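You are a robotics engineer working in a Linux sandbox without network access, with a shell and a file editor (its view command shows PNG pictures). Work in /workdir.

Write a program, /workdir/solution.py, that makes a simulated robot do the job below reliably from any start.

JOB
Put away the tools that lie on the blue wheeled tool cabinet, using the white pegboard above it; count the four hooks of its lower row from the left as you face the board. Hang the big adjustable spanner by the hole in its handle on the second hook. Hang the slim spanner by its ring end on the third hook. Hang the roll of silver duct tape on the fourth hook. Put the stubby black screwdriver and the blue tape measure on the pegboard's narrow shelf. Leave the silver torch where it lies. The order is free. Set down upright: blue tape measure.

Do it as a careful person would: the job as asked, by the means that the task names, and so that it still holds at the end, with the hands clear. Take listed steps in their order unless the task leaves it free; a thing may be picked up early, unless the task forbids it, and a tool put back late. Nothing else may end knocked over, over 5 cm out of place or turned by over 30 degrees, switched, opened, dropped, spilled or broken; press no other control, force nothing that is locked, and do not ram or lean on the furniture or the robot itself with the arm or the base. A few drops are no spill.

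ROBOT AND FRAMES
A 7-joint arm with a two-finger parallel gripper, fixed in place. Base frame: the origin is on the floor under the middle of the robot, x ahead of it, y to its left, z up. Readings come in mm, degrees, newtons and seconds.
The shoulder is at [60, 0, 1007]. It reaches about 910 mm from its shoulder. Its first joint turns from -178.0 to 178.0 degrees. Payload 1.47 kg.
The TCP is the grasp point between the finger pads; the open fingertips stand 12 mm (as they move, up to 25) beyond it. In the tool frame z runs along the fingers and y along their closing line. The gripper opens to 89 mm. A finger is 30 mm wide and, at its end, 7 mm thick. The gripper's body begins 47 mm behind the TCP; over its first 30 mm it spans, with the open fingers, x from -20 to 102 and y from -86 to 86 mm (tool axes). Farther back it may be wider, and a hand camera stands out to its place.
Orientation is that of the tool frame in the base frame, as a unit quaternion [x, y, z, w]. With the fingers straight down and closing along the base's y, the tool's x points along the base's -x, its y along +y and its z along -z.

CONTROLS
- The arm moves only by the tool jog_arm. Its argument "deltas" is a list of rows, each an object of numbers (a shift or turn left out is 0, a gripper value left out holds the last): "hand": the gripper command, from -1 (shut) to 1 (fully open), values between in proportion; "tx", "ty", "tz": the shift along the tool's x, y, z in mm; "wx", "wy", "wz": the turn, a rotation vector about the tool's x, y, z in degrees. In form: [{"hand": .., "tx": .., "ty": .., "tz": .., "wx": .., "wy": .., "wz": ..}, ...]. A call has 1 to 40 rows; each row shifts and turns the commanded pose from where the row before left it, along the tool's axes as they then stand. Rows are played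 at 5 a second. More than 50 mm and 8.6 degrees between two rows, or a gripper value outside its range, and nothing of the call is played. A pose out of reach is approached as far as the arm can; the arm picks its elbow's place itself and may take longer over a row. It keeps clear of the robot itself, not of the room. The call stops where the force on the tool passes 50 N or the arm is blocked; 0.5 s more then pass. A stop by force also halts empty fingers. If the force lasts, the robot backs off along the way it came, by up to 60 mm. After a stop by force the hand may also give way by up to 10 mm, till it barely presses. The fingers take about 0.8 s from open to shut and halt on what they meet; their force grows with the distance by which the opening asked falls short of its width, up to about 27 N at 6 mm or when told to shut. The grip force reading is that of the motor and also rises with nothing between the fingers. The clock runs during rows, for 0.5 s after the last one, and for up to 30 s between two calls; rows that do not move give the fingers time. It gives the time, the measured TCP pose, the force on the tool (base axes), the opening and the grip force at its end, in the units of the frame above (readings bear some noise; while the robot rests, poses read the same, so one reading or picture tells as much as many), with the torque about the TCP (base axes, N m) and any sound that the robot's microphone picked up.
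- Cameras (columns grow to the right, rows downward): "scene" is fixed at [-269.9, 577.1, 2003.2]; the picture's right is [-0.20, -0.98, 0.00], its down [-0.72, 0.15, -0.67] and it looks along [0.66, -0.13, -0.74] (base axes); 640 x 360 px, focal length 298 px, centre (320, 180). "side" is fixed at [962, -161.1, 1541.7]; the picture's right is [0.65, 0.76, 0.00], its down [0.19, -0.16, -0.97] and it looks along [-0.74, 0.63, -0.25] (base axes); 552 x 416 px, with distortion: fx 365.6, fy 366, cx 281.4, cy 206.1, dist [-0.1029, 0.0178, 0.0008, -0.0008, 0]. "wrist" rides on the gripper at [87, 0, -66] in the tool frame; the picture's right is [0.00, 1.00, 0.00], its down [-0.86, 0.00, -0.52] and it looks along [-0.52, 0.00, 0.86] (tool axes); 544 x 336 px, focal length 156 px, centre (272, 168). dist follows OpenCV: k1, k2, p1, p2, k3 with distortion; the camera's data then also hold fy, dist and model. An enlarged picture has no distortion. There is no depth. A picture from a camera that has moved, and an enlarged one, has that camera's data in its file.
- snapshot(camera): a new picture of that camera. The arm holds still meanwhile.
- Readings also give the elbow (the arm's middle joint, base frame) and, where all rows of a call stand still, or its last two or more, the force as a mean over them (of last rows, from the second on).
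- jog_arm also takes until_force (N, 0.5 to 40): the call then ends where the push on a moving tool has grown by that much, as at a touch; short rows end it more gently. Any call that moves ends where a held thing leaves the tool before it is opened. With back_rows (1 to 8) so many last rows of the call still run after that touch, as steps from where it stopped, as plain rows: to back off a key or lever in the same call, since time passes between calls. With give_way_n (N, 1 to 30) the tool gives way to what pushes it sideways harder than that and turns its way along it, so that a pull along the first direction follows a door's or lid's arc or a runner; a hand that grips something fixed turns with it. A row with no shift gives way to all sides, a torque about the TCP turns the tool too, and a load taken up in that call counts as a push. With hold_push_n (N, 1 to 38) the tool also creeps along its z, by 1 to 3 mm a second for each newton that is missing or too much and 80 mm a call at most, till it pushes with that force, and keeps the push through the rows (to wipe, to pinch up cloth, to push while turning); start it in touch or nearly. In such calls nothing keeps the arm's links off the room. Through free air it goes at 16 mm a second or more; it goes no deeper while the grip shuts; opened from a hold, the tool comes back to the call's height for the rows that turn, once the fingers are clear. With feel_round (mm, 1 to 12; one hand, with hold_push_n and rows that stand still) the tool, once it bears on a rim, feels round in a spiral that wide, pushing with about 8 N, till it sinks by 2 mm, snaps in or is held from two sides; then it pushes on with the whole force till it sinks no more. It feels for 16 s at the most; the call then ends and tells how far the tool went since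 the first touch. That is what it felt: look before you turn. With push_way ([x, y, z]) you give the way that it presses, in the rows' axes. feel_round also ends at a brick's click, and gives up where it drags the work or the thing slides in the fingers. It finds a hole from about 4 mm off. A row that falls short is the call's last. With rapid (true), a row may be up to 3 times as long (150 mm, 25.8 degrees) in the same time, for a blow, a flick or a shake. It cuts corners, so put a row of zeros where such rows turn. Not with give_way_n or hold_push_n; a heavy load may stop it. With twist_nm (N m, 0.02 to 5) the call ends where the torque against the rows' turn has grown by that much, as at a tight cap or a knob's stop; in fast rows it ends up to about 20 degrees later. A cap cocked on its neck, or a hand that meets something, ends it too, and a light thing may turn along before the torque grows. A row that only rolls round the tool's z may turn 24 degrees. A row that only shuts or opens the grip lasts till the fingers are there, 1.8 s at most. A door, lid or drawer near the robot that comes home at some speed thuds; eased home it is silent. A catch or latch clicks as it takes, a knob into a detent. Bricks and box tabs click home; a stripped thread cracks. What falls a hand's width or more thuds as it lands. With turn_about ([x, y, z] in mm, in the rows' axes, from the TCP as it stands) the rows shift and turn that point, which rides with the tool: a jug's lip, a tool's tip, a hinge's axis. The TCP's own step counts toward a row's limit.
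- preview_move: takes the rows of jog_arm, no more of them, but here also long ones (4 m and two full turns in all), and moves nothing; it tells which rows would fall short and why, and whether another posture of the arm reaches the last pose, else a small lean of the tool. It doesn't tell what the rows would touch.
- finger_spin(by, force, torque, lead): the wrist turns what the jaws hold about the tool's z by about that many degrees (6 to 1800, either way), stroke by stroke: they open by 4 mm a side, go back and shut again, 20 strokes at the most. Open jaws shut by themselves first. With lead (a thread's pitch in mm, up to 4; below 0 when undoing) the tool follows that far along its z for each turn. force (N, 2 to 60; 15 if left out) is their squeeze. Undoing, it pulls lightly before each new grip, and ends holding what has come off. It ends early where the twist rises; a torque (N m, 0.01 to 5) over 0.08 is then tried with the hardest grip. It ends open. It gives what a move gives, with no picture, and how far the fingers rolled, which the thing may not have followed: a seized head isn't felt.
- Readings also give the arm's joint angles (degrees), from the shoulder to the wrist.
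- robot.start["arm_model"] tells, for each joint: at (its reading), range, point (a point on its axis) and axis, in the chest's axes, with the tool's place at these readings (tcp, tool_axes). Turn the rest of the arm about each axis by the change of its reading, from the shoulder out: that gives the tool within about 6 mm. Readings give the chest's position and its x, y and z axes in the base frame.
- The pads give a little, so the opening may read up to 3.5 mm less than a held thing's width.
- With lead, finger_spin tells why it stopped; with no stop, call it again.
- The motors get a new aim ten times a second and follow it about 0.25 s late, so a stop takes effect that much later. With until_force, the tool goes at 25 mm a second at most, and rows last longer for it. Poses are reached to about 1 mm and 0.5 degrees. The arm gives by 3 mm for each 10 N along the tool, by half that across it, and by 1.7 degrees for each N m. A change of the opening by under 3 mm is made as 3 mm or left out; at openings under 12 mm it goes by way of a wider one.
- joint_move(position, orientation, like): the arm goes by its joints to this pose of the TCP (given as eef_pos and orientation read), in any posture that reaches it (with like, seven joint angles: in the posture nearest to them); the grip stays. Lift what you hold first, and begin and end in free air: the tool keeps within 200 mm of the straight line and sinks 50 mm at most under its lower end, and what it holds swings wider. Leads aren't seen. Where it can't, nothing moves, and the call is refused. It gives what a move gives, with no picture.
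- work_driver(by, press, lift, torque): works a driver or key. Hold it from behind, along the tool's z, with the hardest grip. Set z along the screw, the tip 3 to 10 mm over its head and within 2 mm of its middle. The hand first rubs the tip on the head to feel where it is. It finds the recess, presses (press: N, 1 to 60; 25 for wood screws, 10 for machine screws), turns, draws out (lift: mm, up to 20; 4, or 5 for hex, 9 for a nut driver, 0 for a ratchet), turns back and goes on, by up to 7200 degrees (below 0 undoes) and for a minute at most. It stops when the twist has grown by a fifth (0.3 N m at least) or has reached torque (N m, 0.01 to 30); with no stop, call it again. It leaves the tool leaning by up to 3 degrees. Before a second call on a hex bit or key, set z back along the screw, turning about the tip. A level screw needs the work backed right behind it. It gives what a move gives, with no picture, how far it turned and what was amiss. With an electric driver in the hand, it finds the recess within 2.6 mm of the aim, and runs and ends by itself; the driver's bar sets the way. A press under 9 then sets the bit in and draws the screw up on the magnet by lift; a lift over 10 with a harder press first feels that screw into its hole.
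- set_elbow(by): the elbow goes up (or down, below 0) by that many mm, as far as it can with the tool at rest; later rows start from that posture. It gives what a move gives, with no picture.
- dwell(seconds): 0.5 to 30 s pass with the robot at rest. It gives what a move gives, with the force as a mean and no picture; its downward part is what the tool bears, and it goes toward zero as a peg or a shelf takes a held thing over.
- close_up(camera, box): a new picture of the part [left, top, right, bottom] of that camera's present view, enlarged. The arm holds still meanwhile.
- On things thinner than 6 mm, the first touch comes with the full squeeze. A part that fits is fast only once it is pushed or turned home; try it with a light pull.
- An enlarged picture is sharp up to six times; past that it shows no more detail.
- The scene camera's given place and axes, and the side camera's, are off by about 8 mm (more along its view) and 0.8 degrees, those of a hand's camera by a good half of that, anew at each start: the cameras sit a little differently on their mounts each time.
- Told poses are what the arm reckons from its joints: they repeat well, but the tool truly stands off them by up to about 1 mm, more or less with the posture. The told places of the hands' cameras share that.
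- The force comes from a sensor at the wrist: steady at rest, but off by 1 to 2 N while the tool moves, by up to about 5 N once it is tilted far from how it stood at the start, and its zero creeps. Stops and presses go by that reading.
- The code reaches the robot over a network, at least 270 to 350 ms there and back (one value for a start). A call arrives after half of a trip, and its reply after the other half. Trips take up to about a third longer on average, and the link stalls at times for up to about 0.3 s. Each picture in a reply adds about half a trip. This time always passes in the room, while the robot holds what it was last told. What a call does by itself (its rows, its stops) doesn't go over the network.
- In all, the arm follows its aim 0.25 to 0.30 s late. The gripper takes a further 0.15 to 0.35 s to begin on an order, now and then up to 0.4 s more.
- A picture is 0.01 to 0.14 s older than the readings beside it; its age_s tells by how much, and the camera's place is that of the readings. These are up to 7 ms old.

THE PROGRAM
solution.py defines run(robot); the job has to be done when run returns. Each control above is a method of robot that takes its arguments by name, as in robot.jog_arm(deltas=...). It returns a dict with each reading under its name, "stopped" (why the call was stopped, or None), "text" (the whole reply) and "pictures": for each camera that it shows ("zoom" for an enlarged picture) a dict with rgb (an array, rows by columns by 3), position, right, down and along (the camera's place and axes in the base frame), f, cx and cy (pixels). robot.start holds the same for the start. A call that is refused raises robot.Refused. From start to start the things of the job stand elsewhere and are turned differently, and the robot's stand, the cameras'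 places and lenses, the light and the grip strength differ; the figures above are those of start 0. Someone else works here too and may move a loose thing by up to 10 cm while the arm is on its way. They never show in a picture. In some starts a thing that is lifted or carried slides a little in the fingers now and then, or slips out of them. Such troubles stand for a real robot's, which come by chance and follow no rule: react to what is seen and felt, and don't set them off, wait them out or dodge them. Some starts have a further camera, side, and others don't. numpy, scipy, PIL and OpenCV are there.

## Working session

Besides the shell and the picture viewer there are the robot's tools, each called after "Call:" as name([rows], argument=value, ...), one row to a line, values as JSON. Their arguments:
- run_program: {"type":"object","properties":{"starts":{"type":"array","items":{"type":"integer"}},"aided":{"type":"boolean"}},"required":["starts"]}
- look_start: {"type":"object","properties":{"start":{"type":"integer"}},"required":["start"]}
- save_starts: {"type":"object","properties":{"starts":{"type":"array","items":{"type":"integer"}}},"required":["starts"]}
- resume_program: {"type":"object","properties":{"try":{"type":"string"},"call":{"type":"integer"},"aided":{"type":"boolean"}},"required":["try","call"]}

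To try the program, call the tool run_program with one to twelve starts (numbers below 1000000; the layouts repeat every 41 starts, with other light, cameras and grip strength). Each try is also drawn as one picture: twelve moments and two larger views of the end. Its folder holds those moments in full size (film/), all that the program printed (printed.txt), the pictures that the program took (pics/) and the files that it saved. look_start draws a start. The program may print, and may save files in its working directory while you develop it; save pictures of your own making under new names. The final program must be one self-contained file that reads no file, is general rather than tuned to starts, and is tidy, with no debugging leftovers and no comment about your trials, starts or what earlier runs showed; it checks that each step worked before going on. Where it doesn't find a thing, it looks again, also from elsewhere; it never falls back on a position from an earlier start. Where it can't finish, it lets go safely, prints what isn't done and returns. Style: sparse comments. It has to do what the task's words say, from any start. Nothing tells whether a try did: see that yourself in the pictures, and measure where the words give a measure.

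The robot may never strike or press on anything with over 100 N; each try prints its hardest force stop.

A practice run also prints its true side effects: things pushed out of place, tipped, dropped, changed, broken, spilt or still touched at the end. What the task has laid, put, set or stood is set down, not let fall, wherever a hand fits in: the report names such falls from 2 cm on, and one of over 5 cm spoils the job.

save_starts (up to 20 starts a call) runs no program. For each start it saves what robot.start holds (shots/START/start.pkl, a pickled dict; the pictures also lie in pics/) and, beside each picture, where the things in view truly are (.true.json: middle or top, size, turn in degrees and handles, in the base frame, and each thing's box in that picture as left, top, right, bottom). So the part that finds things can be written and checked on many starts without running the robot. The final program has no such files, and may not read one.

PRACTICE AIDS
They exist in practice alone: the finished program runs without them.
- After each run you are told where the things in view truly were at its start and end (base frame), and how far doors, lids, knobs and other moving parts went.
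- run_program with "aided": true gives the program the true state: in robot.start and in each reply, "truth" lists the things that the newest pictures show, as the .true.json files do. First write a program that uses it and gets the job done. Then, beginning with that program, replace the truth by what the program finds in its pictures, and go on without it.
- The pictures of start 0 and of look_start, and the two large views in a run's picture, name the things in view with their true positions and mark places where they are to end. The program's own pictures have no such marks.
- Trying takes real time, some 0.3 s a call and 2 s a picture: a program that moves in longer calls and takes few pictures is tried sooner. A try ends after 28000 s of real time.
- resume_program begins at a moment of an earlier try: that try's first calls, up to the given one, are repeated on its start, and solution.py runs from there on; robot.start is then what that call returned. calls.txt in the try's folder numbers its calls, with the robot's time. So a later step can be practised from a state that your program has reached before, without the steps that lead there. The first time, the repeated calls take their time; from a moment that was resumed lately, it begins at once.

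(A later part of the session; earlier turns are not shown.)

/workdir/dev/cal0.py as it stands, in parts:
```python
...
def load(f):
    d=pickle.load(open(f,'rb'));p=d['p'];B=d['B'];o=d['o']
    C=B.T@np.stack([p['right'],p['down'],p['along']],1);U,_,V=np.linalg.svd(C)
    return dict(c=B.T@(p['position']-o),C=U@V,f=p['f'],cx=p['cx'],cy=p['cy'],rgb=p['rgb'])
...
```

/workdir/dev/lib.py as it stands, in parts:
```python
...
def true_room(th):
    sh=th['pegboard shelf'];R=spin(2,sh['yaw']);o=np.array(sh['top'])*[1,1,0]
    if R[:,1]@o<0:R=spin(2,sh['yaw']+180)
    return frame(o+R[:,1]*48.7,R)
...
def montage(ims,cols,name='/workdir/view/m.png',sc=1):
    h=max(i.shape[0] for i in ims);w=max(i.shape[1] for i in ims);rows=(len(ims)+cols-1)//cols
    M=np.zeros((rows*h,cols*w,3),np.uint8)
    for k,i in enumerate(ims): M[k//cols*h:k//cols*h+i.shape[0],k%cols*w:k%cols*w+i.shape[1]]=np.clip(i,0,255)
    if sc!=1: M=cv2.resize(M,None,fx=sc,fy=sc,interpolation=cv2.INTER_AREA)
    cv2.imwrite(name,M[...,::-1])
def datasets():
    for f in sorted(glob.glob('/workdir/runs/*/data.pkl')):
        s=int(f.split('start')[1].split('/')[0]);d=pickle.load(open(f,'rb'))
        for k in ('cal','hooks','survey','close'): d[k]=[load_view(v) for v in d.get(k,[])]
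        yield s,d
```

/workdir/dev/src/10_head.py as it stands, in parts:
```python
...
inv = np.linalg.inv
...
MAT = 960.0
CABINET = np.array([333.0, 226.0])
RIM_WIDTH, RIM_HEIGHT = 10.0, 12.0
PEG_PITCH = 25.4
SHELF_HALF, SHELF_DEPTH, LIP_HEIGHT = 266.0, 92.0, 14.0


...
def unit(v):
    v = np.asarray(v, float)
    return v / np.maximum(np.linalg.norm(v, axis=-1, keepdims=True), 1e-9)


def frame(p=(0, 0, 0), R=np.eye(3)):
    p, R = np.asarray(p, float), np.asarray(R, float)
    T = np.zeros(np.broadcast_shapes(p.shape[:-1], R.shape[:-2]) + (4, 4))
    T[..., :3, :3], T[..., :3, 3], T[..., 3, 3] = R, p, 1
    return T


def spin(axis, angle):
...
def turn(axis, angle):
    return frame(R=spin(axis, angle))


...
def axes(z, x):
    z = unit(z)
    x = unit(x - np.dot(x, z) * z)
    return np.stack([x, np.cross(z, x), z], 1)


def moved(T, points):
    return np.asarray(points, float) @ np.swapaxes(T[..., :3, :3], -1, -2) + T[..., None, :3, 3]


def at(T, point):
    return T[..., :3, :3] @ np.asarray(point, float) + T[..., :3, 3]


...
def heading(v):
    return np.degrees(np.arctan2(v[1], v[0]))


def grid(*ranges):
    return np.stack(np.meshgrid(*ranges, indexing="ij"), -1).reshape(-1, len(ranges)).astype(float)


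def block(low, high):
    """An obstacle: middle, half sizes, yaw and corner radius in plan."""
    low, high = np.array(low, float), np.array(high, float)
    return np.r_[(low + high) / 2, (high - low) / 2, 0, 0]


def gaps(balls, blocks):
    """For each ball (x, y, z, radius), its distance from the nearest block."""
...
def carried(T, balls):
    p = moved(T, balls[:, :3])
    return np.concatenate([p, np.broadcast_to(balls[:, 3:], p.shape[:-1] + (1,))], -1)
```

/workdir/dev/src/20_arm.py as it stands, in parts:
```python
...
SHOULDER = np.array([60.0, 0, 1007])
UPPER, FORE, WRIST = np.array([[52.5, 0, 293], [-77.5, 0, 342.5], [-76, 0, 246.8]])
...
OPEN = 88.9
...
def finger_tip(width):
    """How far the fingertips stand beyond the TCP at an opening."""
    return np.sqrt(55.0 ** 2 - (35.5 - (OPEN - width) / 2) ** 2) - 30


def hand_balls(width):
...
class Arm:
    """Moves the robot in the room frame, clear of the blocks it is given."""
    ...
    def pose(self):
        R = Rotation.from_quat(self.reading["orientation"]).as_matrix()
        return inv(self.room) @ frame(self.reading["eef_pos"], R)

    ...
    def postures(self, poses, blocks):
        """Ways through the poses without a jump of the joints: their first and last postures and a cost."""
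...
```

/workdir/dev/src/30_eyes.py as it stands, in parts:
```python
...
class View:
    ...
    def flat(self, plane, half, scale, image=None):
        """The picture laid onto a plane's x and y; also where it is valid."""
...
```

View /workdir/start0/pics/000_scene.png

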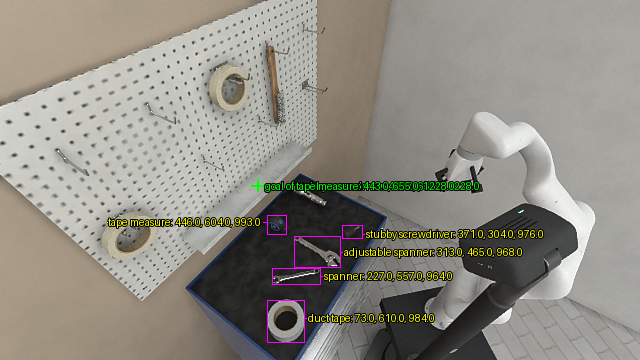

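```bash
cd /workdir; cat > dev/t_show.py <<'E'
exec(open('/workdir/dev/lib.py').read())
ims=[]
for s,d in datasets():
    if s in (5,20):
        ims+= [v.rgb for v in d['survey']]
montage(ims,3)
for s,d in datasets():
    if s==5:
        for t in d['truth']: print(t)
E
python3 dev/t_show.py
```

```text
{'name': 'stubby screwdriver', 'centre': [100.0, -526.0, 976.0], 'size': [95.0, 36.0, 33.0], 'yaw': 139.0, 'tilt': 0, 'foot_top_z': [960.0, 993.0], 'handles': [[120.0, -543.0, 976.0]]}
{'name': 'pegboard shelf', 'top': [479.0, -549.0, 1228.0], 'size': [532.0, 90.0], 'yaw': -135.0}
{'name': 'tape measure', 'centre': [695.0, -353.0, 993.0], 'size': [72.0, 32.0, 67.0], 'yaw': 48.0, 'tilt': 1, 'foot_top_z': [960.0, 1027.0]}
{'name': 'adjustable spanner', 'centre': [296.0, -412.0, 968.0], 'size': [208.0, 56.0, 15.0], 'yaw': 135.0, 'tilt': 0, 'foot_top_z': [960.0, 975.0], 'handles': [[321.0, -439.0, 965.0]]}
{'name': 'bottom second pegboard hook', 'top': [559.0, -468.0, 1423.0], 'size': [6.0, 38.0], 'yaw': -135.0}
{'name': 'spanner', 'centre': [380.0, -350.0, 964.0], 'size': [174.0, 30.0, 9.0], 'yaw': -24.0, 'tilt': 1, 'foot_top_z': [958.0, 969.0], 'handles': [[380.0, -351.0, 964.0]]}
{'name': 'bottom third pegboard hook', 'top': [397.0, -629.0, 1423.0], 'size': [6.0, 38.0], 'yaw': -135.0}
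{'name': 'duct tape', 'centre': [524.0, -226.0, 984.0], 'size': [115.0, 115.0, 48.0], 'yaw': -5.0, 'tilt': 0, 'foot_top_z': [960.0, 1008.0]}
{'name': 'bottom right pegboard hook', 'top': [213.0, -804.0, 1423.0], 'size': [6.0, 42.0], 'yaw': -135.0}
{'name': 'top tool cabinet drawer', 'centre': [296.0, -367.0, 872.0], 'handles': [[181.0, -252.0, 912.0]], 'moves': 'slides', 'axis': [-0.71, 0.71, 0.0], 'now': 0.0, 'shut_open': [0.0, 375.0]}
{'name': 'masking tape', 'centre': [757.0, -307.0, 1385.0], 'size': [112.0, 112.0, 25.0], 'yaw': 35.0, 'tilt': 93, 'foot_top_z': [1316.0, 1454.0]}
{'name': 'second tool cabinet drawer', 'centre': [296.0, -367.0, 779.0], 'handles': [[181.0, -252.0, 819.0]], 'moves': 'slides', 'axis': [-0.71, 0.71, 0.0], 'now': 0.0, 'shut_open': [0.0, 375.0]}
```

View /workdir/view/m.png

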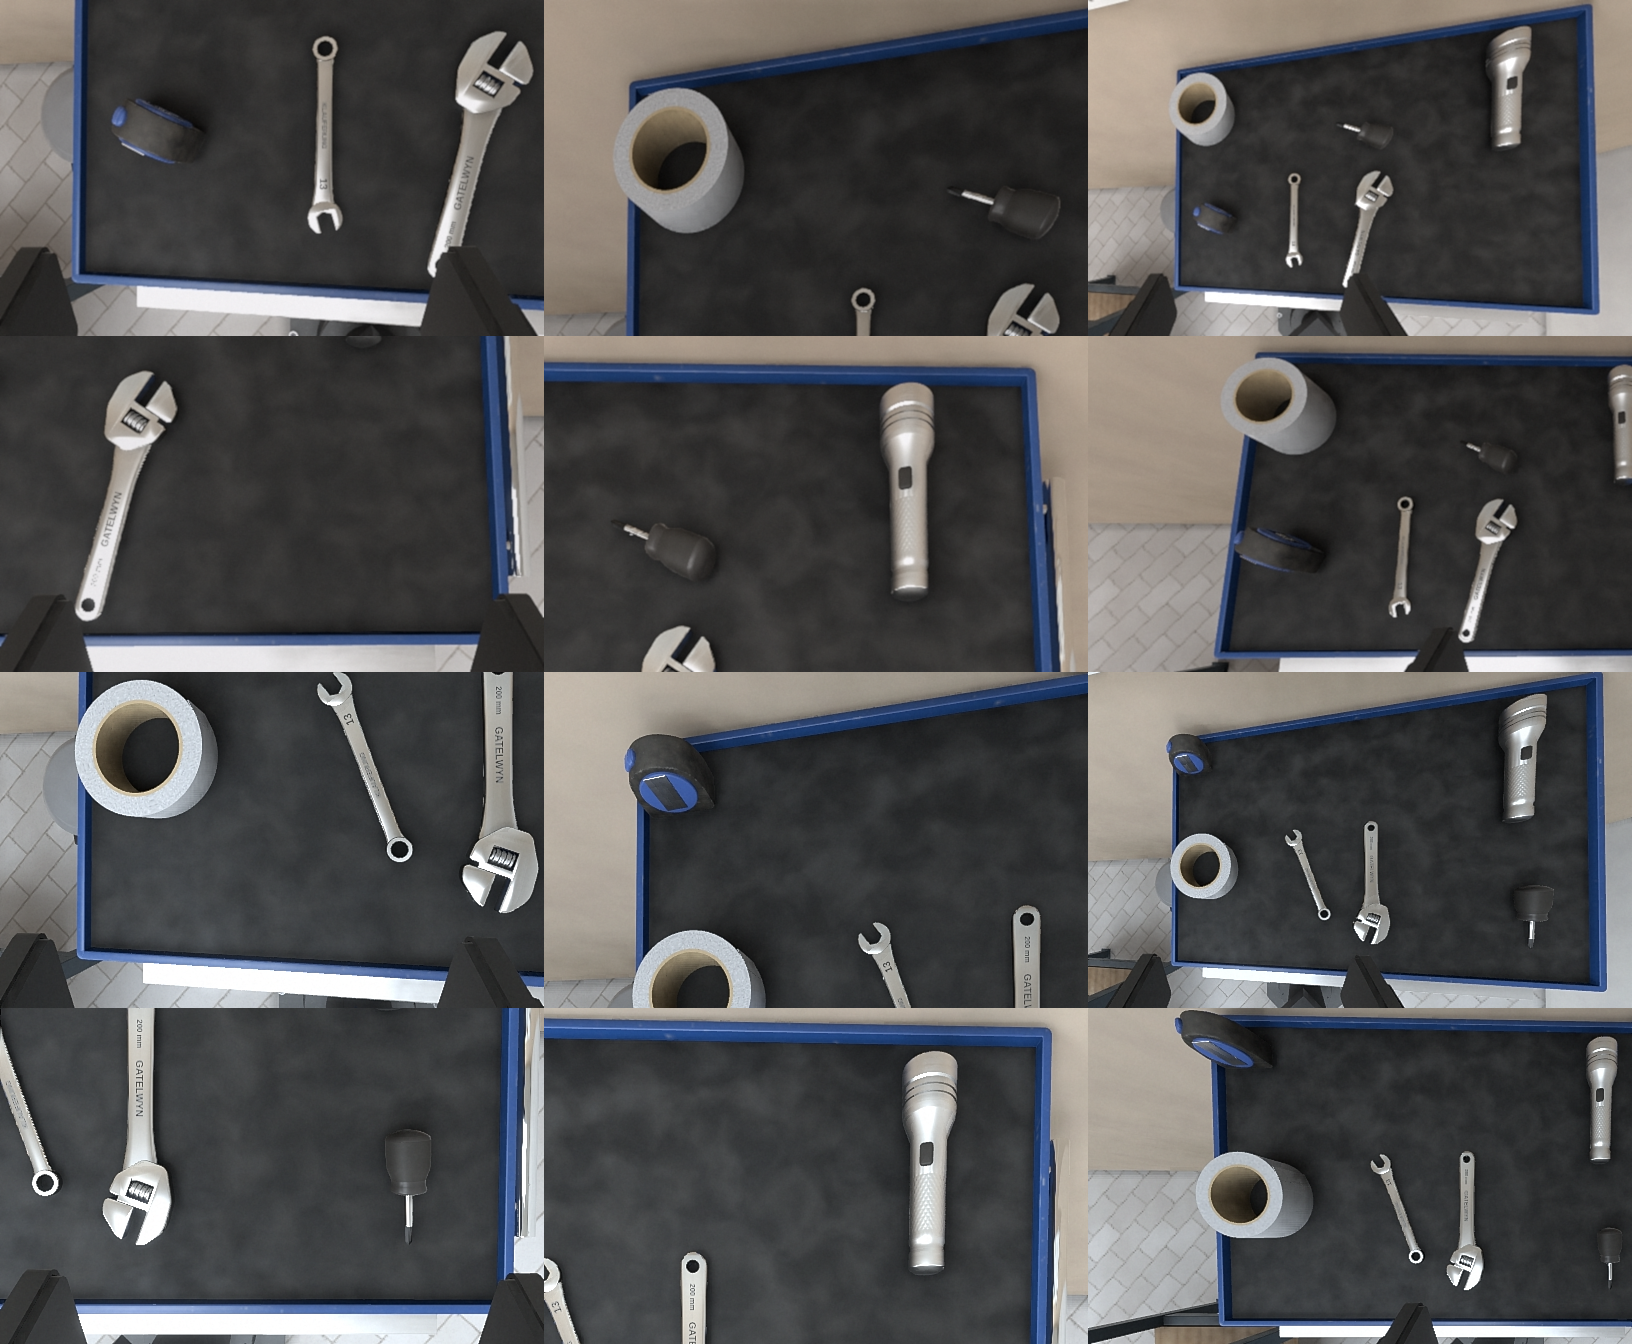

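```bash
cd /workdir; cat > dev/t_show.py <<'E'
exec(open('/workdir/dev/lib.py').read())
ims=[]
for s,d in datasets():
    if d['close']:
        th={t['name']:t for t in d['truth']}
        t=th['tape measure'];T=inv(d['room'])@frame(t['centre'],spin(2,t['yaw']))
        for v in [d['close'][3]]+d['survey'][:2]:
            e=at(inv(T),v.eye);side=np.sign(e[1])
            if abs(e[1])/np.linalg.norm(e)<0.3: continue
            rgb,ok=v.flat(T@frame((0,side*16,0),spin(0,-90)),(50,50),0.33)
            if ok.mean()<0.9: continue
            rgb=(np.clip(rgb/160,0,1)**0.7*255).astype(np.uint8).copy()
            for k in range(-40,41,20):
                p=int((k+50)/0.33);rgb[p,::4]=(255,255,0);rgb[::4,p]=(255,255,0)
            cv2.putText(rgb,f'{s} {unit(e).round(1)}',(2,12),0,0.45,(255,0,0),1);ims.append(rgb)
montage(ims[:15],5)
E
python3 dev/t_show.py; ls runs/006_start0
```

```text
adj.pkl
adj.png
calls.txt
duct.pkl
duct.png
film
film.png
h2a.pkl
h2a.png
h3a.pkl
h3a.png
h3b.pkl
h3b.png
h3c.pkl
h3c.png
h4b.pkl
h4b.png
h4c.pkl
h4c.png
hole.pkl
hole.png
pics
printed.txt
scr.pkl
scr.png
shelf.pkl
shelf.png
sidez.pkl
sidez.png
solution.py
sp.pkl
sp.png
tm0.pkl
tm0.png
tm1.pkl
tm1.png
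tm2.pkl
tm2.png
w3a.pkl
w3a.png
w3b.pkl
w3b.png
w3c.pkl
w3c.png
wshelf.pkl
wshelf.png
```

View /workdir/view/m.png

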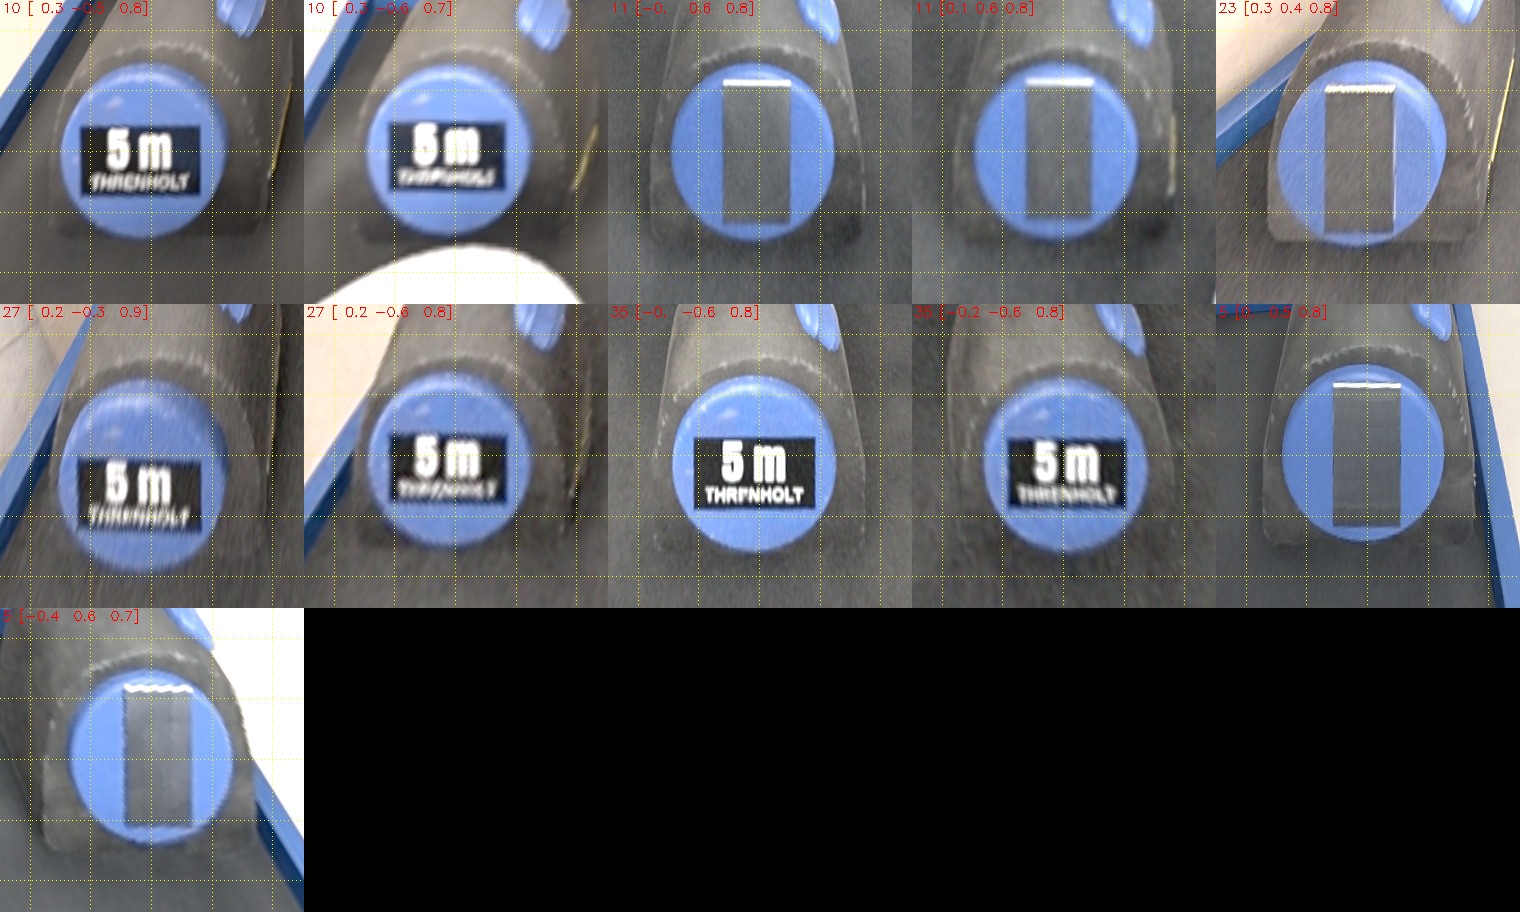

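```bash
cd /workdir; cat > dev/src/40_things.py <<'E'
# ---------------------------------------------------------------- the things

Grip = namedtuple("Grip", "pose width opening cost final")


def hand_at(point, closing, approach):
    return frame(point, axes(approach, np.cross(closing, approach)))


def low_grip(x, floor, reach, width, lean, side):
    """A grip across a lying thing at x, with the fingertips' lowest corner on the floor given."""
    a = np.radians(lean)
    hand = hand_at((0, 0, 0), side * Y, (-np.sin(a), 0, -np.cos(a)))
    ahead = np.clip(reach / np.tan(2 * a), -15, 15) if lean else 0
    corner = 15 * np.sign(hand[2, 0]) if lean else 0
    return frame((x + ahead, 0, floor)) @ hand @ frame((corner, 0, -finger_tip(width)))


def hook_bend(hook):
    return hook + (0, -HOOK_REACH, 0)


class Thing:
    """A tool's shape in its own frame, and where it was last seen."""
    touches_mat = False

    def __init__(self):
        self.pose, self.placed = None, False

    def blocks(self):
        found = []
        yaw = heading(self.pose[:, 0] if abs(self.pose[2, 0]) < 0.7 else self.pose[:, 1])
        for low, high, corner in self.boxes:
            points = moved(turn(2, -yaw) @ self.pose, grid(*zip(low, high)))
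            part = block(points.min(0), points.max(0))
            part[:3], part[6], part[7] = spin(2, yaw) @ part[:3], yaw, corner * (self.pose[2, 2] > 0.9)
            found.append(part)
        return found


class Spanner(Thing):
    """Its frame lies in the hole, with x along the handle."""
    touches_mat = True

    def grips(self):
        return [Grip(low_grip(self.balance + shift, 0.5 - self.height, 5, self.width, lean, side), self.width, opening,
                     abs(lean - 20) * 1.5 + abs(shift) * 3 + (42 - opening) * 2, side > 0)
                for lean in range(-30, 51, 10) for shift in (0, -12, 10, -24) for side in (1, -1)
                for opening in (self.width + 22, self.width + 10)]

    def goals(self, hooks):
        """Over the hook's tip, round its bend and down the shank."""
        bend = hook_bend(hooks[self.hook])
        found = []
        for tilt in (58, 50, 42):
            stations = [(bend + TIP_WAY * (TIP_LENGTH + 22), tilt), (bend + TIP_WAY * 7, tilt), (bend + (0, 0, 1), 34),
                        (bend + (0, 8, 0), self.end[1] + 3), (bend + (0, self.end[0], -1), self.end[1])]
            found.append(([frame(p, spin(0, -a) @ axes(-Y, -Z)) for p, a in stations], (58 - tilt) * 4))
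        return found


class BigSpanner(Spanner):
    name, hook = "adjustable spanner", 1
    height, width, balance, end = 4.5, 21.0, 112.0, (9, 13)
    boxes = [((-12, -13, -4.5), (135, 13, 5), 0), ((128, -29, -4.5), (196, 27, 11), 15)]
    balls = np.array([(x, 0, 0, 12) for x in range(0, 130, 18)]
                     + [(x, y, 3, 12) for x in (145, 165, 184) for y in (-17, 0, 15)], float)


class SlimSpanner(Spanner):
    name, hook = "slim spanner", 2
    height, width, balance, end = 4.0, 13.0, 82.0, (20, 3)
    boxes = [((-11, -11, -4), (140, 11, 5), 0), ((133, -15, -4), (165, 15, 5), 10)]
    balls = np.array([(x, 0, 0, 11) for x in range(0, 140, 17)] + [(150, 0, 0, 15)], float)


class DuctTape(Thing):
    name, hook, height = "duct tape", 3, 24.0
    boxes = [((-58, -58, -24), (58, 58, 24), 58)]
    balls = np.array([(*(spin(2, a) @ (47, 0, z)), 14) for a in range(0, 360, 24) for z in (-12, 12)])

    def grips(self):
        found = []
        for around, lean, side in grid(range(0, 360, 15), range(-30, 31, 10), (1, -1)):
            approach = spin(0, lean) @ -Z
            hand = hand_at(np.array([45, 0, 12]) - approach * (8 + abs(lean) / 6), side * X, approach)
            found.append(Grip(turn(2, around) @ hand, 24, 48, abs(lean) * 4, True))
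        return found

    def goals(self, hooks):
        x, _, z = hooks[self.hook]
        found = []
        for roll in range(0, 360, 15):
            R = spin(0, 90) @ spin(2, roll)
            found.append(([frame((x, y, z + up), R) for y, up in ((-150, 3), (-52, 3), (-52, -34))], 0))
        return found


class ShelfThing(Thing):
    def goals(self, hooks):
        """Places on the shelf, clear of where the spanners hang."""
        found = []
        for yaw in range(0, 360, 10):
            balls = carried(turn(2, yaw), self.balls)
            low, high = (balls[:, :2] - balls[:, 3:]).min(0), (balls[:, :2] + balls[:, 3:]).max(0)
            play = (SHELF_DEPTH - high[1] + low[1]) / 2
            for x in (0, -35, 35, -205, 205):
                aside = min(abs(x - hooks[n][0]) for n in (1, 2)) - (high[0] - low[0]) / 2
                if play > 3 and aside > 35:
                    T = frame((*((x, SHELF_Y) - (low + high) / 2), SHELF_Z + self.height), spin(2, yaw))
                    cost = max(14 - play, 0) * 8 + max(60 - aside, 0) * 2 + (abs(x) > 100) * 30
                    found.append(([frame((0, -70, 55)) @ T, frame((0, 0, 32)) @ T, T], cost))
        return found


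class Screwdriver(ShelfThing):
    name, height = "screwdriver", 16.5
    boxes = [((-22, -18, -16.5), (36, 18, 17), 5), ((30, -4, -4), (73, 4, 4), 0)]
    balls = np.array([(-7, 0, 0, 16.5), (6, 0, 0, 16.5), (22, 0, 0, 14), (45, 0, 0, 4), (58, 0, 0, 4), (69, 0, 0, 3)], float)

    def grips(self):
        return [Grip(low_grip(2, 3 - self.height, 13, 35, lean, side), 35, opening, abs(lean) * 0.3 + (62 - opening) * 3, True)
                for lean in range(-70, 71, 10) for side in (1, -1) for opening in (62, 48)]


class TapeMeasure(ShelfThing):
    name, height = "tape measure", 33.5
    boxes = [((-36, -16, -33.5), (36, 16, 33.5), 3)]
    balls = np.array([(x, y, z, 9) for x, z in ((-27, -24), (0, -24), (27, -24), (-26, 2), (26, 2), (-15, 20), (15, 20))
                      for y in (-7, 7)], float)

    def grips(self):
        found = []
        for lean, side in grid(range(-90, 91, 10), (1, -1)):
            approach = spin(1, lean) @ -Z
            found += [Grip(hand_at(-8 * approach, side * Y, approach), 30, opening, abs(lean) * 0.3 + (60 - opening) * 3, True)
                      for opening in (60, 46)]
            approach = spin(0, lean) @ -Z
            found.append(Grip(hand_at(-5 * Z - 3 * approach, side * X, approach), 69, OPEN, 50 + abs(lean) * 0.3, True))
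        return found


class Torch(Thing):
    name, height = "torch", 22.0
    boxes = [((-84, -17, -22), (35, 17, 17), 0), ((30, -23, -22), (84, 23, 23), 0)]


E
python3 - <<'E'
s=open('/workdir/dev/src/10_head.py').read()
s=s.replace("SHELF_HALF, SHELF_DEPTH, LIP_HEIGHT = 266.0, 92.0, 14.0\n","""SHELF_Y, SHELF_Z, SHELF_DEPTH = -47.0, 1228.0, 86.0
HOOK_REACH, TIP_LENGTH = 74.0, 19.5
TIP_WAY = np.array([0, -0.438, 0.899])
""")
open('/workdir/dev/src/10_head.py','w').write(s)
E
cat > dev/src/60_plan.py <<'E'
# ---------------------------------------------------------------- planning

Plan = namedtuple("Plan", "cost grip postures goal")


def board_blocks(hooks):
    z = hooks[1][2]
    blocks = [block((-2000, 12, 0), (2000, 500, 3000)), block((-455, 0, 1118), (455, 100, 1800)),
              block((-268, -94, SHELF_Z - 9), (268, 0, SHELF_Z)), block((-268, -96, SHELF_Z - 9), (268, -91, SHELF_Z + 15)),
              block((-455, -125, z + 90), (455, 0, 1800)), block((165, -75, z - 65), (228, 0, 1800)),
              block((-428, -98, z - 110), (-308, 0, z + 25))]
    for (x, _, z), half, reach in zip(hooks[1:], (3, 3, 14), (84, 84, 96)):
        blocks += [block((x - half, -reach + 8, z - 8), (x + half, 0, z + 3)),
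                   block((x - half, -reach, z), (x + half, 12 - reach, z + 20))]
    return blocks


def cabinet_blocks(cabinet):
    """The mat comes first."""
    x, y = CABINET
    blocks = [block((-x, -y, 0), (x, y, MAT)), block((-x, -y - 45, 0), (x + 70, y, MAT - 25))]
    for s in (-1, 1):
        blocks += [block((s * (x - 5) - 5, -y, 0), (s * (x - 5) + 5, y, MAT + RIM_HEIGHT)),
                   block((-x, s * (y - 5) - 5, 0), (x, s * (y - 5) + 5, MAT + RIM_HEIGHT))]
    for part in blocks:
        part[:3], part[6] = at(cabinet, part[:3]), heading(cabinet[:, 0])
    return blocks


def stand_off(hand):
    """A pose before a grip, with the fingers above anything on the mat."""
    back = hand @ frame((0, 0, -65))
    lowest = moved(back, [(-15, 0, 25), (15, 0, 25)])[:, 2].min()
    return frame((0, 0, max(MAT + 85 - lowest, 10))) @ back


def tightness(gap):
    return np.where(gap > 1.5, 400 / (np.maximum(gap, 0) + 1) + np.clip(14 - gap, 0, None) * 3, np.inf)


def sweep(poses, balls, blocks):
    """The least gap along each of several paths."""
    poses = np.asarray(poses)
    spots = carried(poses, balls)
    spots = np.concatenate([spots, (spots[..., 1:, :, :] + spots[..., :-1, :, :]) / 2], -3)
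    return gaps(spots, blocks).min((-1, -2))


class Planner:
    """Chooses a grip that suits both the place where a thing lies and the one it goes to."""

    def __init__(self, arm, cabinet, hooks, things):
        self.arm, self.cabinet, self.hooks, self.things = arm, cabinet, hooks, things

    def loose(self, but=None):
        return [b for t in self.things if t is not but and t.pose is not None for b in t.blocks()]

    def blocks(self, but=None):
        return cabinet_blocks(self.cabinet) + board_blocks(self.hooks) + self.loose(but)

    def in_reach(self, poses):
        wrist = at(self.arm.room @ np.asarray(poses), (0, 0, -WRIST[2]))
        return (np.linalg.norm(wrist - SHOULDER, axis=-1) < 715).all(-1)

    def picks(self, thing, pose):
        """The grips that fit where the thing lies, with their costs."""
        blocks, found = self.blocks(thing), []
        for grip in thing.grips():
            hand = pose @ grip.pose
            if abs(hand[2, 1]) > 0.1 or hand[2, 2] > -0.3:
                continue
            path, balls = [stand_off(hand), hand], hand_balls(grip.opening)
            low = carried(hand, balls)
            if (low[:, 2] - low[:, 3]).min() > MAT - 1 and self.in_reach(path):
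                found.append((grip.cost + tightness(sweep(path, balls, blocks[1:])), grip))
        return sorted((f for f in found if np.isfinite(f[0])), key=lambda f: f[0])

    def best_goal(self, thing, hold, width, goals, bound=np.inf):
        """The best of the goals for a thing held so: its cost, its path and the postures to begin it in."""
        blocks, best = self.blocks(thing), (bound, None, None)
        paths = np.array([path for path, _ in goals])
        costs = np.array([cost for _, cost in goals], float)
        near = np.flatnonzero(self.in_reach(paths @ hold))
        gap = sweep(paths[near] @ hold, hand_balls(min(width + 14, OPEN)), blocks[1:])
        gap = np.minimum(gap, sweep(paths[near], thing.balls, self.loose(thing)) - 8)
        for cost, n in sorted(zip(costs[near] + tightness(gap), near)):
            if cost + POSTURE_FLOOR >= best[0]:
                break
            first, _, strain = self.arm.postures(list(paths[n] @ hold), blocks)
            if len(first) and cost + strain.min() < best[0]:
                best = (cost + strain.min(), list(paths[n]), (first, strain))
        return best

    def plan(self, thing, goals, final=True):
        blocks, best = self.blocks(thing), Plan(np.inf, None, None, None)
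        for cost, grip in self.picks(thing, thing.pose):
            if cost + 2 * POSTURE_FLOOR >= best.cost:
                break
            if final and not grip.final:
                continue
            hand = thing.pose @ grip.pose
            first, _, strain = self.arm.postures([stand_off(hand), hand], blocks)
            if len(first):
                cost += strain.min()
                rest, path, _ = self.best_goal(thing, grip.pose, grip.width, goals, best.cost - cost)
                if path:
                    best = Plan(cost + rest, grip, (first, strain), path)
        return best


E
sed -i 's/^Plan = namedtuple/POSTURE_FLOOR = 0\nPlan = namedtuple/' dev/src/60_plan.py
cat >> dev/lib.py <<'E'
TRUE={'adjustable spanner':('adjustable spanner',(-91.5,1.3)),'slim spanner':('spanner',(-77,-1)),'duct tape':('duct tape',(0,0)),'screwdriver':('stubby screwdriver',(-26,0)),'tape measure':('tape measure',(0,0)),'torch':('torch',(0,0))}
def true_pose(thing,th,room):
    nm,off=TRUE[thing.name]
    t=[v for k,v in th.items() if k==nm or (nm=='torch' and nm in k)]
    if not t: return None
    t=t[0]
    return inv(room)@frame((*t['centre'][:2],MAT+thing.height),spin(2,t['yaw']))@frame((*off,0))
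def truth_of(s):
    th={}
    for f in glob.glob(f'/workdir/shots/{s%41}/pics/*.true.json'):
        for t in json.load(open(f))['things']:
            if 'size' in t and not (t['name']=='spanner' and t['centre'][2]<950): th[t['name']]=t
    return th
class Fake:
    def __init__(s,n): s.start=pickle.load(open(f'/workdir/shots/{n}/start.pkl','rb'))
E
cat > dev/t_plan.py <<'E'
exec(open('/workdir/dev/lib.py').read())
for s in map(int,sys.argv[1:]):
    th=truth_of(s);arm=Arm(Fake(s));arm.room=true_room(th)
    things=[Screwdriver(),TapeMeasure(),DuctTape(),BigSpanner(),SlimSpanner(),Torch()]
    for t in things: t.pose=true_pose(t,th,arm.room)
    hooks=np.array([[x,0,1424.7] for x in (-368,-114.3,114.3,368)])
    P=Planner(arm,frame((0,-218,0)),hooks,things)
    print(s,'shoulder',at(inv(arm.room),SHOULDER).round())
    for t in things[:5]:
        if t.pose is None: print('  ',t.name,'unknown');continue
        t0=time.time();p=P.plan(t,t.goals(hooks))
        msg=f'   {t.name:20s} at {t.pose[:2,3].round()} yaw {heading(t.pose[:,0]):.0f} {time.time()-t0:.1f}s '
        if p.grip is None: print(msg,'NONE',len(P.picks(t,t.pose)));continue
        H=t.pose@p.grip.pose;E=p.goal[-1]@p.grip.pose
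        print(msg,f'cost {p.cost:.0f} w {p.grip.width} o {p.grip.opening} pick z {H[:3,2]} strain {p.postures[1].min():.0f} end {E[:3,3].round()} z {E[:3,2]} x {E[:3,0]}')
E
python3 dev/t_plan.py 0 1 2 3
```

```text
0 shoulder [ 192. -783. 1007.]
   screwdriver          at [ 173. -338.] yaw -21 0.8s  NONE 44
   tape measure         at [ 38. -83.] yaw -83 0.5s  cost 167 w 30 o 60 pick z [-0.11  0.86 -0.5 ] strain 25 end [  35.  -54. 1266.] z [ 0.    0.87 -0.5 ] x [0.   0.5  0.87]
   duct tape            at [-230. -342.] yaw 92 4.0s  NONE 202
   adjustable spanner   at [  44. -183.] yaw -90 1.2s  cost 102 w 21.0 o 43.0 pick z [ 0.    0.5  -0.87] strain 13 end [-114. -115. 1318.] z [0.   0.96 0.29] x [ 0.   -0.29  0.96]
   slim spanner         at [ -27. -324.] yaw 136 0.6s  cost 342 w 13.0 o 35.0 pick z [ 0.12 -0.12 -0.98] strain 167 end [ 114.  -81. 1352.] z [0.   0.99 0.12] x [ 0.   -0.12  0.99]
1 shoulder [ 192. -834. 1007.]
   screwdriver          at [159. -69.] yaw -95 0.2s  NONE 10
   tape measure         at [ 19. -42.] yaw 28 0.3s  cost 281 w 69 o 88.9 pick z [-0.44  0.83 -0.34] strain 57 end [   0.  -50. 1258.] z [-0.16  0.93 -0.34] x [-0.06  0.34  0.94]
   duct tape            at [-269. -290.] yaw 177 1.1s  NONE 64
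   adjustable spanner   at [  52. -185.] yaw -90 1.2s  cost 114 w 21.0 o 43.0 pick z [ 0.    0.64 -0.77] strain 12 end [-114. -116. 1315.] z [0.   0.89 0.45] x [ 0.   -0.45  0.89]
   slim spanner         at [ -29. -377.] yaw 130 0.6s  NONE 76
2 shoulder [  92. -733. 1007.]
   screwdriver          at [ 142. -146.] yaw -116 0.4s  NONE 24
   tape measure         at [-42. -34.] yaw 164 0.2s  cost 163 w 69 o 88.9 pick z [ 0.26  0.9  -0.34] strain 24 end [  -0.  -50. 1258.] z [ 0.    0.94 -0.34] x [0.   0.34 0.94]
   duct tape            at [-272. -206.] yaw 99 3.1s  NONE 164
   adjustable spanner   at [  30. -184.] yaw -90 0.3s  cost 38 w 21.0 o 43.0 pick z [ 0.    0.5  -0.87] strain 6 end [-114. -115. 1318.] z [0.   0.96 0.29] x [ 0.   -0.29  0.96]
   slim spanner         at [ -48. -381.] yaw 123 0.8s  cost 150 w 13.0 o 35.0 pick z [ 0.19 -0.29 -0.94] strain 96 end [ 114.  -83. 1343.] z [0.   0.96 0.29] x [ 0.   -0.29  0.96]
3 shoulder [ -92. -733. 1007.]
   screwdriver          at [ 188. -332.] yaw -85 0.6s  NONE 40
   tape measure         at [ 73. -32.] yaw 164 0.3s  cost 213 w 69 o 88.9 pick z [ 0.26  0.9  -0.34] strain 67 end [  -0.  -50. 1258.] z [ 0.    0.94 -0.34] x [0.   0.34 0.94]
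   duct tape            at [-273.  -70.] yaw -6 0.7s  NONE 38
   adjustable spanner   at [  49. -404.] yaw 99 0.3s  cost 45 w 21.0 o 43.0 pick z [ 0.05 -0.34 -0.94] strain 26 end [-114. -114. 1320.] z [0.   0.99 0.12] x [ 0.   -0.12  0.99]
   slim spanner         at [-118. -240.] yaw -66 1.0s  cost 115 w 13.0 o 35.0 pick z [-0.2   0.46 -0.87] strain 7 end [ 114.  -84. 1341.] z [0.   0.89 0.45] x [ 0.   -0.45  0.89]
```

```bash
cd /workdir; cat > dev/t_dbg.py <<'E'
exec(open('/workdir/dev/lib.py').read())
s=int(sys.argv[1])
th=truth_of(s);arm=Arm(Fake(s));arm.room=true_room(th)
things=[Screwdriver(),TapeMeasure(),DuctTape(),BigSpanner(),SlimSpanner(),Torch()]
for t in things: t.pose=true_pose(t,th,arm.room)
hooks=np.array([[x,0,1424.7] for x in (-368,-114.3,114.3,368)])
P=Planner(arm,frame((0,-218,0)),hooks,things)
for t in (things[0],things[2]):
    goals=t.goals(hooks);paths=np.array([p for p,_ in goals]);print(t.name,len(goals))
    for g in (t.grips()[::2] if t is things[0] else t.grips()[:14]):
        near=np.flatnonzero(P.in_reach(paths@g.pose))
        if not len(near): print(g.pose[:3,2],'far');continue
        gap=sweep(paths[near]@g.pose,hand_balls(g.width+14),P.blocks(t)[1:])
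        ok=[n for n in near[gap>1.5] if len(arm.postures(list(paths[n]@g.pose),P.blocks(t))[0])]
        print(g.pose[:3,2],g.pose[:3,3],len(near),(gap>1.5).sum(),gap.max().round(1),len(ok))
E
python3 dev/t_dbg.py 2
```

```text
screwdriver 90
[ 0.94  0.   -0.34] [-0.73  0.    8.92] 24 0 -0.6 0
[ 0.94  0.   -0.34] [-0.73  0.    8.92] 24 0 -0.6 0
[ 0.87  0.   -0.5 ] [-4.07  0.   11.66] 20 0 -0.4 0
[ 0.87  0.   -0.5 ] [-4.07  0.   11.66] 20 0 0.1 0
[ 0.77  0.   -0.64] [-4.7   0.   13.63] 10 0 0.4 0
[ 0.77  0.   -0.64] [-4.7   0.   13.63] 10 0 0.4 0
[ 0.64  0.   -0.77] far
[ 0.64  0.   -0.77] far
[ 0.5   0.   -0.87] far
[ 0.5   0.   -0.87] far
[ 0.34  0.   -0.94] far
[ 0.34  0.   -0.94] far
[ 0.17  0.   -0.98] far
[ 0.17  0.   -0.98] far
[ 0.  0. -1.] far
[ 0.  0. -1.] far
[-0.17  0.   -0.98] far
[-0.17  0.   -0.98] far
[-0.34  0.   -0.94] far
[-0.34  0.   -0.94] far
[-0.5   0.   -0.87] far
[-0.5   0.   -0.87] far
[-0.64  0.   -0.77] far
[-0.64  0.   -0.77] far
[-0.77  0.   -0.64] [ 8.7   0.   13.63] 4 0 -2.1 0
[-0.77  0.   -0.64] [ 8.7   0.   13.63] 4 0 -2.1 0
[-0.87  0.   -0.5 ] [ 8.07  0.   11.66] 16 0 0.6 0
[-0.87  0.   -0.5 ] [ 8.07  0.   11.66] 16 0 -1.5 0
[-0.94  0.   -0.34] [4.73 0.   8.92] 23 0 -4.6 0
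[-0.94  0.   -0.34] [4.73 0.   8.92] 23 0 -4.0 0
duct tape 24
[ 0.   -0.5  -0.87] [45.    6.5  23.26] 15 0 -3.3 0
[ 0.   -0.5  -0.87] [45.    6.5  23.26] 15 0 -3.3 0
[ 0.   -0.34 -0.94] [45.    3.88 22.65] 18 0 -4.8 0
[ 0.   -0.34 -0.94] [45.    3.88 22.65] 18 0 -4.8 0
[ 0.   -0.17 -0.98] [45.    1.68 21.52] 24 0 -6.3 0
[ 0.   -0.17 -0.98] [45.    1.68 21.52] 24 0 -6.3 0
[ 0.  0. -1.] [45.  0. 20.] 24 0 -7.8 0
[ 0.  0. -1.] [45.  0. 20.] 24 0 -7.8 0
[ 0.    0.17 -0.98] [45.   -1.68 21.52] 24 0 -6.3 0
[ 0.    0.17 -0.98] [45.   -1.68 21.52] 24 0 -6.3 0
[ 0.    0.34 -0.94] [45.   -3.88 22.65] 17 0 -4.8 0
[ 0.    0.34 -0.94] [45.   -3.88 22.65] 17 0 -4.8 0
[ 0.    0.5  -0.87] [45.   -6.5  23.26] 14 0 -3.3 0
[ 0.    0.5  -0.87] [45.   -6.5  23.26] 14 0 -3.3 0
```

```bash
cd /workdir; python3 - <<'E'
s=open('dev/src/40_things.py').read()
s=s.replace("((-150, 3), (-52, 3), (-52, -34))","((-150, 5), (-72, 5), (-56, -16), (-56, -34))")
a=s.index("            play = (SHELF_DEPTH");b=s.index("        return found\n\n\nclass Screwdriver")
s=s[:a]+"""            for x, y in grid((0, -35, 35, -205, 205), (0, -5, 5, -10, 10)):
                play = (SHELF_DEPTH - high[1] + low[1]) / 2 - abs(y)
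                aside = min(abs(x - hooks[n][0]) for n in (1, 2)) - (high[0] - low[0]) / 2
                if play > 3 and aside > 35:
                    T = frame((*((x, SHELF_Y + y) - (low + high) / 2), SHELF_Z + self.height), spin(2, yaw))
                    cost = max(14 - play, 0) * self.fussy + abs(y) + max(60 - aside, 0) * 2 + (abs(x) > 100) * 30
                    found.append(([frame((0, -70, 55)) @ T, frame((0, 0, 32)) @ T, T], cost))
"""+s[b:]
s=s.replace('name, height = "screwdriver", 16.5','name, height, fussy = "screwdriver", 16.5, 5').replace('name, height = "tape measure", 33.5','name, height, fussy = "tape measure", 33.5, 10')
s=s.replace("low_grip(2, 3 - self.height, 13, 35, lean, side)","low_grip(2, 6.5 - self.height, 10, 35, lean, side)")
open('dev/src/40_things.py','w').write(s)
s=open('dev/src/60_plan.py').read()
s=s.replace("""        gap = sweep(paths[near] @ hold, hand_balls(min(width + 14, OPEN)), blocks[1:])
        gap = np.minimum(gap, sweep(paths[near], thing.balls, self.loose(thing)) - 8)
""","""        hands = paths[near] @ hold
        leaving = hands[:, -1:] @ frame(np.outer((0, -30, -60), Z))
        gap = np.min([sweep(hands, hand_balls(width), blocks[1:]), sweep(leaving, hand_balls(width + LET_GO), blocks[1:]),
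                      sweep(paths[near], thing.balls, self.loose(thing)) - 8], 0)
""").replace("POSTURE_FLOOR = 0\n","POSTURE_FLOOR = 0\nLET_GO = 11\n")
open('dev/src/60_plan.py','w').write(s)
E
python3 dev/t_plan.py 0 1 2 3 4 5
```

```text
0 shoulder [ 192. -783. 1007.]
   screwdriver          at [ 173. -338.] yaw -21 1.0s  cost 378 w 35 o 62 pick z [ 0.81 -0.31 -0.5 ] strain 37 end [  21.  -59. 1260.] z [-0.66  0.56 -0.5 ] x [-0.38  0.32  0.87]
   tape measure         at [ 38. -83.] yaw -83 0.6s  cost 184 w 30 o 60 pick z [-0.11  0.86 -0.5 ] strain 25 end [  35.  -54. 1266.] z [ 0.    0.87 -0.5 ] x [0.   0.5  0.87]
   duct tape            at [-230. -342.] yaw 92 5.5s  cost 123 w 24 o 48 pick z [ 0.  0. -1.] strain 18 end [ 368.  -76. 1346.] z [ 0.  1. -0.] x [ 1. -0. -0.]
   adjustable spanner   at [  44. -183.] yaw -90 1.4s  cost 102 w 21.0 o 43.0 pick z [ 0.    0.5  -0.87] strain 13 end [-114. -115. 1318.] z [0.   0.96 0.29] x [ 0.   -0.29  0.96]
   slim spanner         at [ -27. -324.] yaw 136 0.8s  cost 342 w 13.0 o 35.0 pick z [ 0.12 -0.12 -0.98] strain 167 end [ 114.  -81. 1352.] z [0.   0.99 0.12] x [ 0.   -0.12  0.99]
1 shoulder [ 192. -834. 1007.]
   screwdriver          at [159. -69.] yaw -95 0.4s  NONE 10
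   tape measure         at [ 19. -42.] yaw 28 1.0s  cost 285 w 69 o 88.9 pick z [-0.44  0.83 -0.34] strain 57 end [   0.  -50. 1258.] z [-0.16  0.93 -0.34] x [-0.06  0.34  0.94]
   duct tape            at [-269. -290.] yaw 177 3.9s  cost 232 w 24 o 48 pick z [-0.07  0.33 -0.94] strain 34 end [ 364.  -79. 1346.] z [ 0.34  0.94 -0.  ] x [-0.94  0.34 -0.  ]
   adjustable spanner   at [  52. -185.] yaw -90 1.6s  cost 114 w 21.0 o 43.0 pick z [ 0.    0.64 -0.77] strain 12 end [-114. -116. 1315.] z [0.   0.89 0.45] x [ 0.   -0.45  0.89]
   slim spanner         at [ -29. -377.] yaw 130 0.7s  NONE 76
2 shoulder [  92. -733. 1007.]
   screwdriver          at [ 142. -146.] yaw -116 0.9s  cost 256 w 35 o 62 pick z [ 0.38  0.78 -0.5 ] strain 45 end [  -9.  -45. 1260.] z [-0.66  0.56 -0.5 ] x [-0.38  0.32  0.87]
   tape measure         at [-42. -34.] yaw 164 0.8s  cost 172 w 69 o 88.9 pick z [ 0.26  0.9  -0.34] strain 24 end [   0.  -50. 1258.] z [-0.16  0.93 -0.34] x [-0.06  0.34  0.94]
   duct tape            at [-272. -206.] yaw 99 3.9s  cost 128 w 24 o 48 pick z [ 0.  0. -1.] strain 27 end [ 368.  -76. 1346.] z [ 0.  1. -0.] x [ 1. -0.  0.]
   adjustable spanner   at [  30. -184.] yaw -90 0.4s  cost 38 w 21.0 o 43.0 pick z [ 0.    0.5  -0.87] strain 6 end [-114. -115. 1318.] z [0.   0.96 0.29] x [ 0.   -0.29  0.96]
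   slim spanner         at [ -48. -381.] yaw 123 1.1s  cost 150 w 13.0 o 35.0 pick z [ 0.19 -0.29 -0.94] strain 96 end [ 114.  -83. 1343.] z [0.   0.96 0.29] x [ 0.   -0.29  0.96]
3 shoulder [ -92. -733. 1007.]
   screwdriver          at [ 188. -332.] yaw -85 1.0s  cost 278 w 35 o 62 pick z [-0.08  0.86 -0.5 ] strain 33 end [   9.  -45. 1260.] z [ 0.66  0.56 -0.5 ] x [0.38 0.32 0.87]
   tape measure         at [ 73. -32.] yaw 164 0.8s  cost 222 w 69 o 88.9 pick z [ 0.26  0.9  -0.34] strain 67 end [  -0.  -50. 1258.] z [ 0.16  0.93 -0.34] x [0.06 0.34 0.94]
   duct tape            at [-273.  -70.] yaw -6 2.0s  cost 273 w 24 o 48 pick z [ 0.18  0.47 -0.87] strain 16 end [ 362.  -79. 1346.] z [ 0.5   0.87 -0.  ] x [-0.87  0.5   0.  ]
   adjustable spanner   at [  49. -404.] yaw 99 0.3s  cost 45 w 21.0 o 43.0 pick z [ 0.05 -0.34 -0.94] strain 26 end [-114. -114. 1320.] z [0.   0.99 0.12] x [ 0.   -0.12  0.99]
   slim spanner         at [-118. -240.] yaw -66 1.3s  cost 114 w 13.0 o 35.0 pick z [-0.2   0.46 -0.87] strain 7 end [ 114.  -84. 1341.] z [0.   0.89 0.45] x [ 0.   -0.45  0.89]
4 shoulder [ 107. -733. 1007.]
   screwdriver          at [ 112. -222.] yaw -107 0.9s  cost 329 w 35 o 62 pick z [ 0.25  0.83 -0.5 ] strain 68 end [  -9.  -45. 1260.] z [-0.66  0.56 -0.5 ] x [-0.38  0.32  0.87]
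   tape measure         at [-63. -95.] yaw 1 0.9s  cost 160 w 69 o 88.9 pick z [-0.01  0.77 -0.64] strain 12 end [   0.  -49. 1258.] z [ 0.    0.77 -0.64] x [0.   0.64 0.77]
   duct tape            at [-224. -250.] yaw -39 6.8s  cost 110 w 24 o 48 pick z [ 0.  0. -1.] strain 10 end [ 368.  -76. 1346.] z [ 0.  1. -0.] x [ 1. -0. -0.]
   adjustable spanner   at [  33. -184.] yaw -90 0.5s  cost 61 w 21.0 o 43.0 pick z [ 0.    0.5  -0.87] strain 5 end [-114. -115. 1318.] z [0.   0.96 0.29] x [ 0.   -0.29  0.96]
   slim spanner         at [ -83. -182.] yaw -84 0.4s  cost 72 w 13.0 o 35.0 pick z [-0.04  0.34 -0.94] strain 20 end [ 114.  -83. 1343.] z [0.   0.96 0.29] x [ 0.   -0.29  0.96]
5 shoulder [ -92. -733. 1007.]
   screwdriver          at [ 250. -307.] yaw -86 0.9s  cost 263 w 35 o 62 pick z [-0.06  0.86 -0.5 ] strain 21 end [   9.  -45. 1260.] z [ 0.66  0.56 -0.5 ] x [0.38 0.32 0.87]
   tape measure         at [-291.  -35.] yaw -177 0.4s  cost 282 w 69 o 88.9 pick z [-0.05  0.86 -0.5 ] strain 45 end [  -0.  -50. 1258.] z [ 0.15  0.85 -0.5 ] x [0.09 0.49 0.87]
   duct tape            at [-260. -245.] yaw 130 14.1s  cost 219 w 24 o 48 pick z [ 0.1   0.14 -0.98] strain -1 end [ 366.  -78. 1346.] z [ 0.17  0.98 -0.  ] x [ 0.98 -0.17  0.  ]
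   adjustable spanner   at [  34. -183.] yaw -90 0.3s  cost 41 w 21.0 o 43.0 pick z [ 0.    0.5  -0.87] strain 5 end [-114. -115. 1318.] z [0.   0.96 0.29] x [ 0.   -0.29  0.96]
   slim spanner         at [ -42. -331.] yaw 111 0.8s  cost 144 w 13.0 o 35.0 pick z [ 0.06 -0.16 -0.98] strain 20 end [ 114.  -82. 1340.] z [0.   0.99 0.12] x [ 0.   -0.12  0.99]
```

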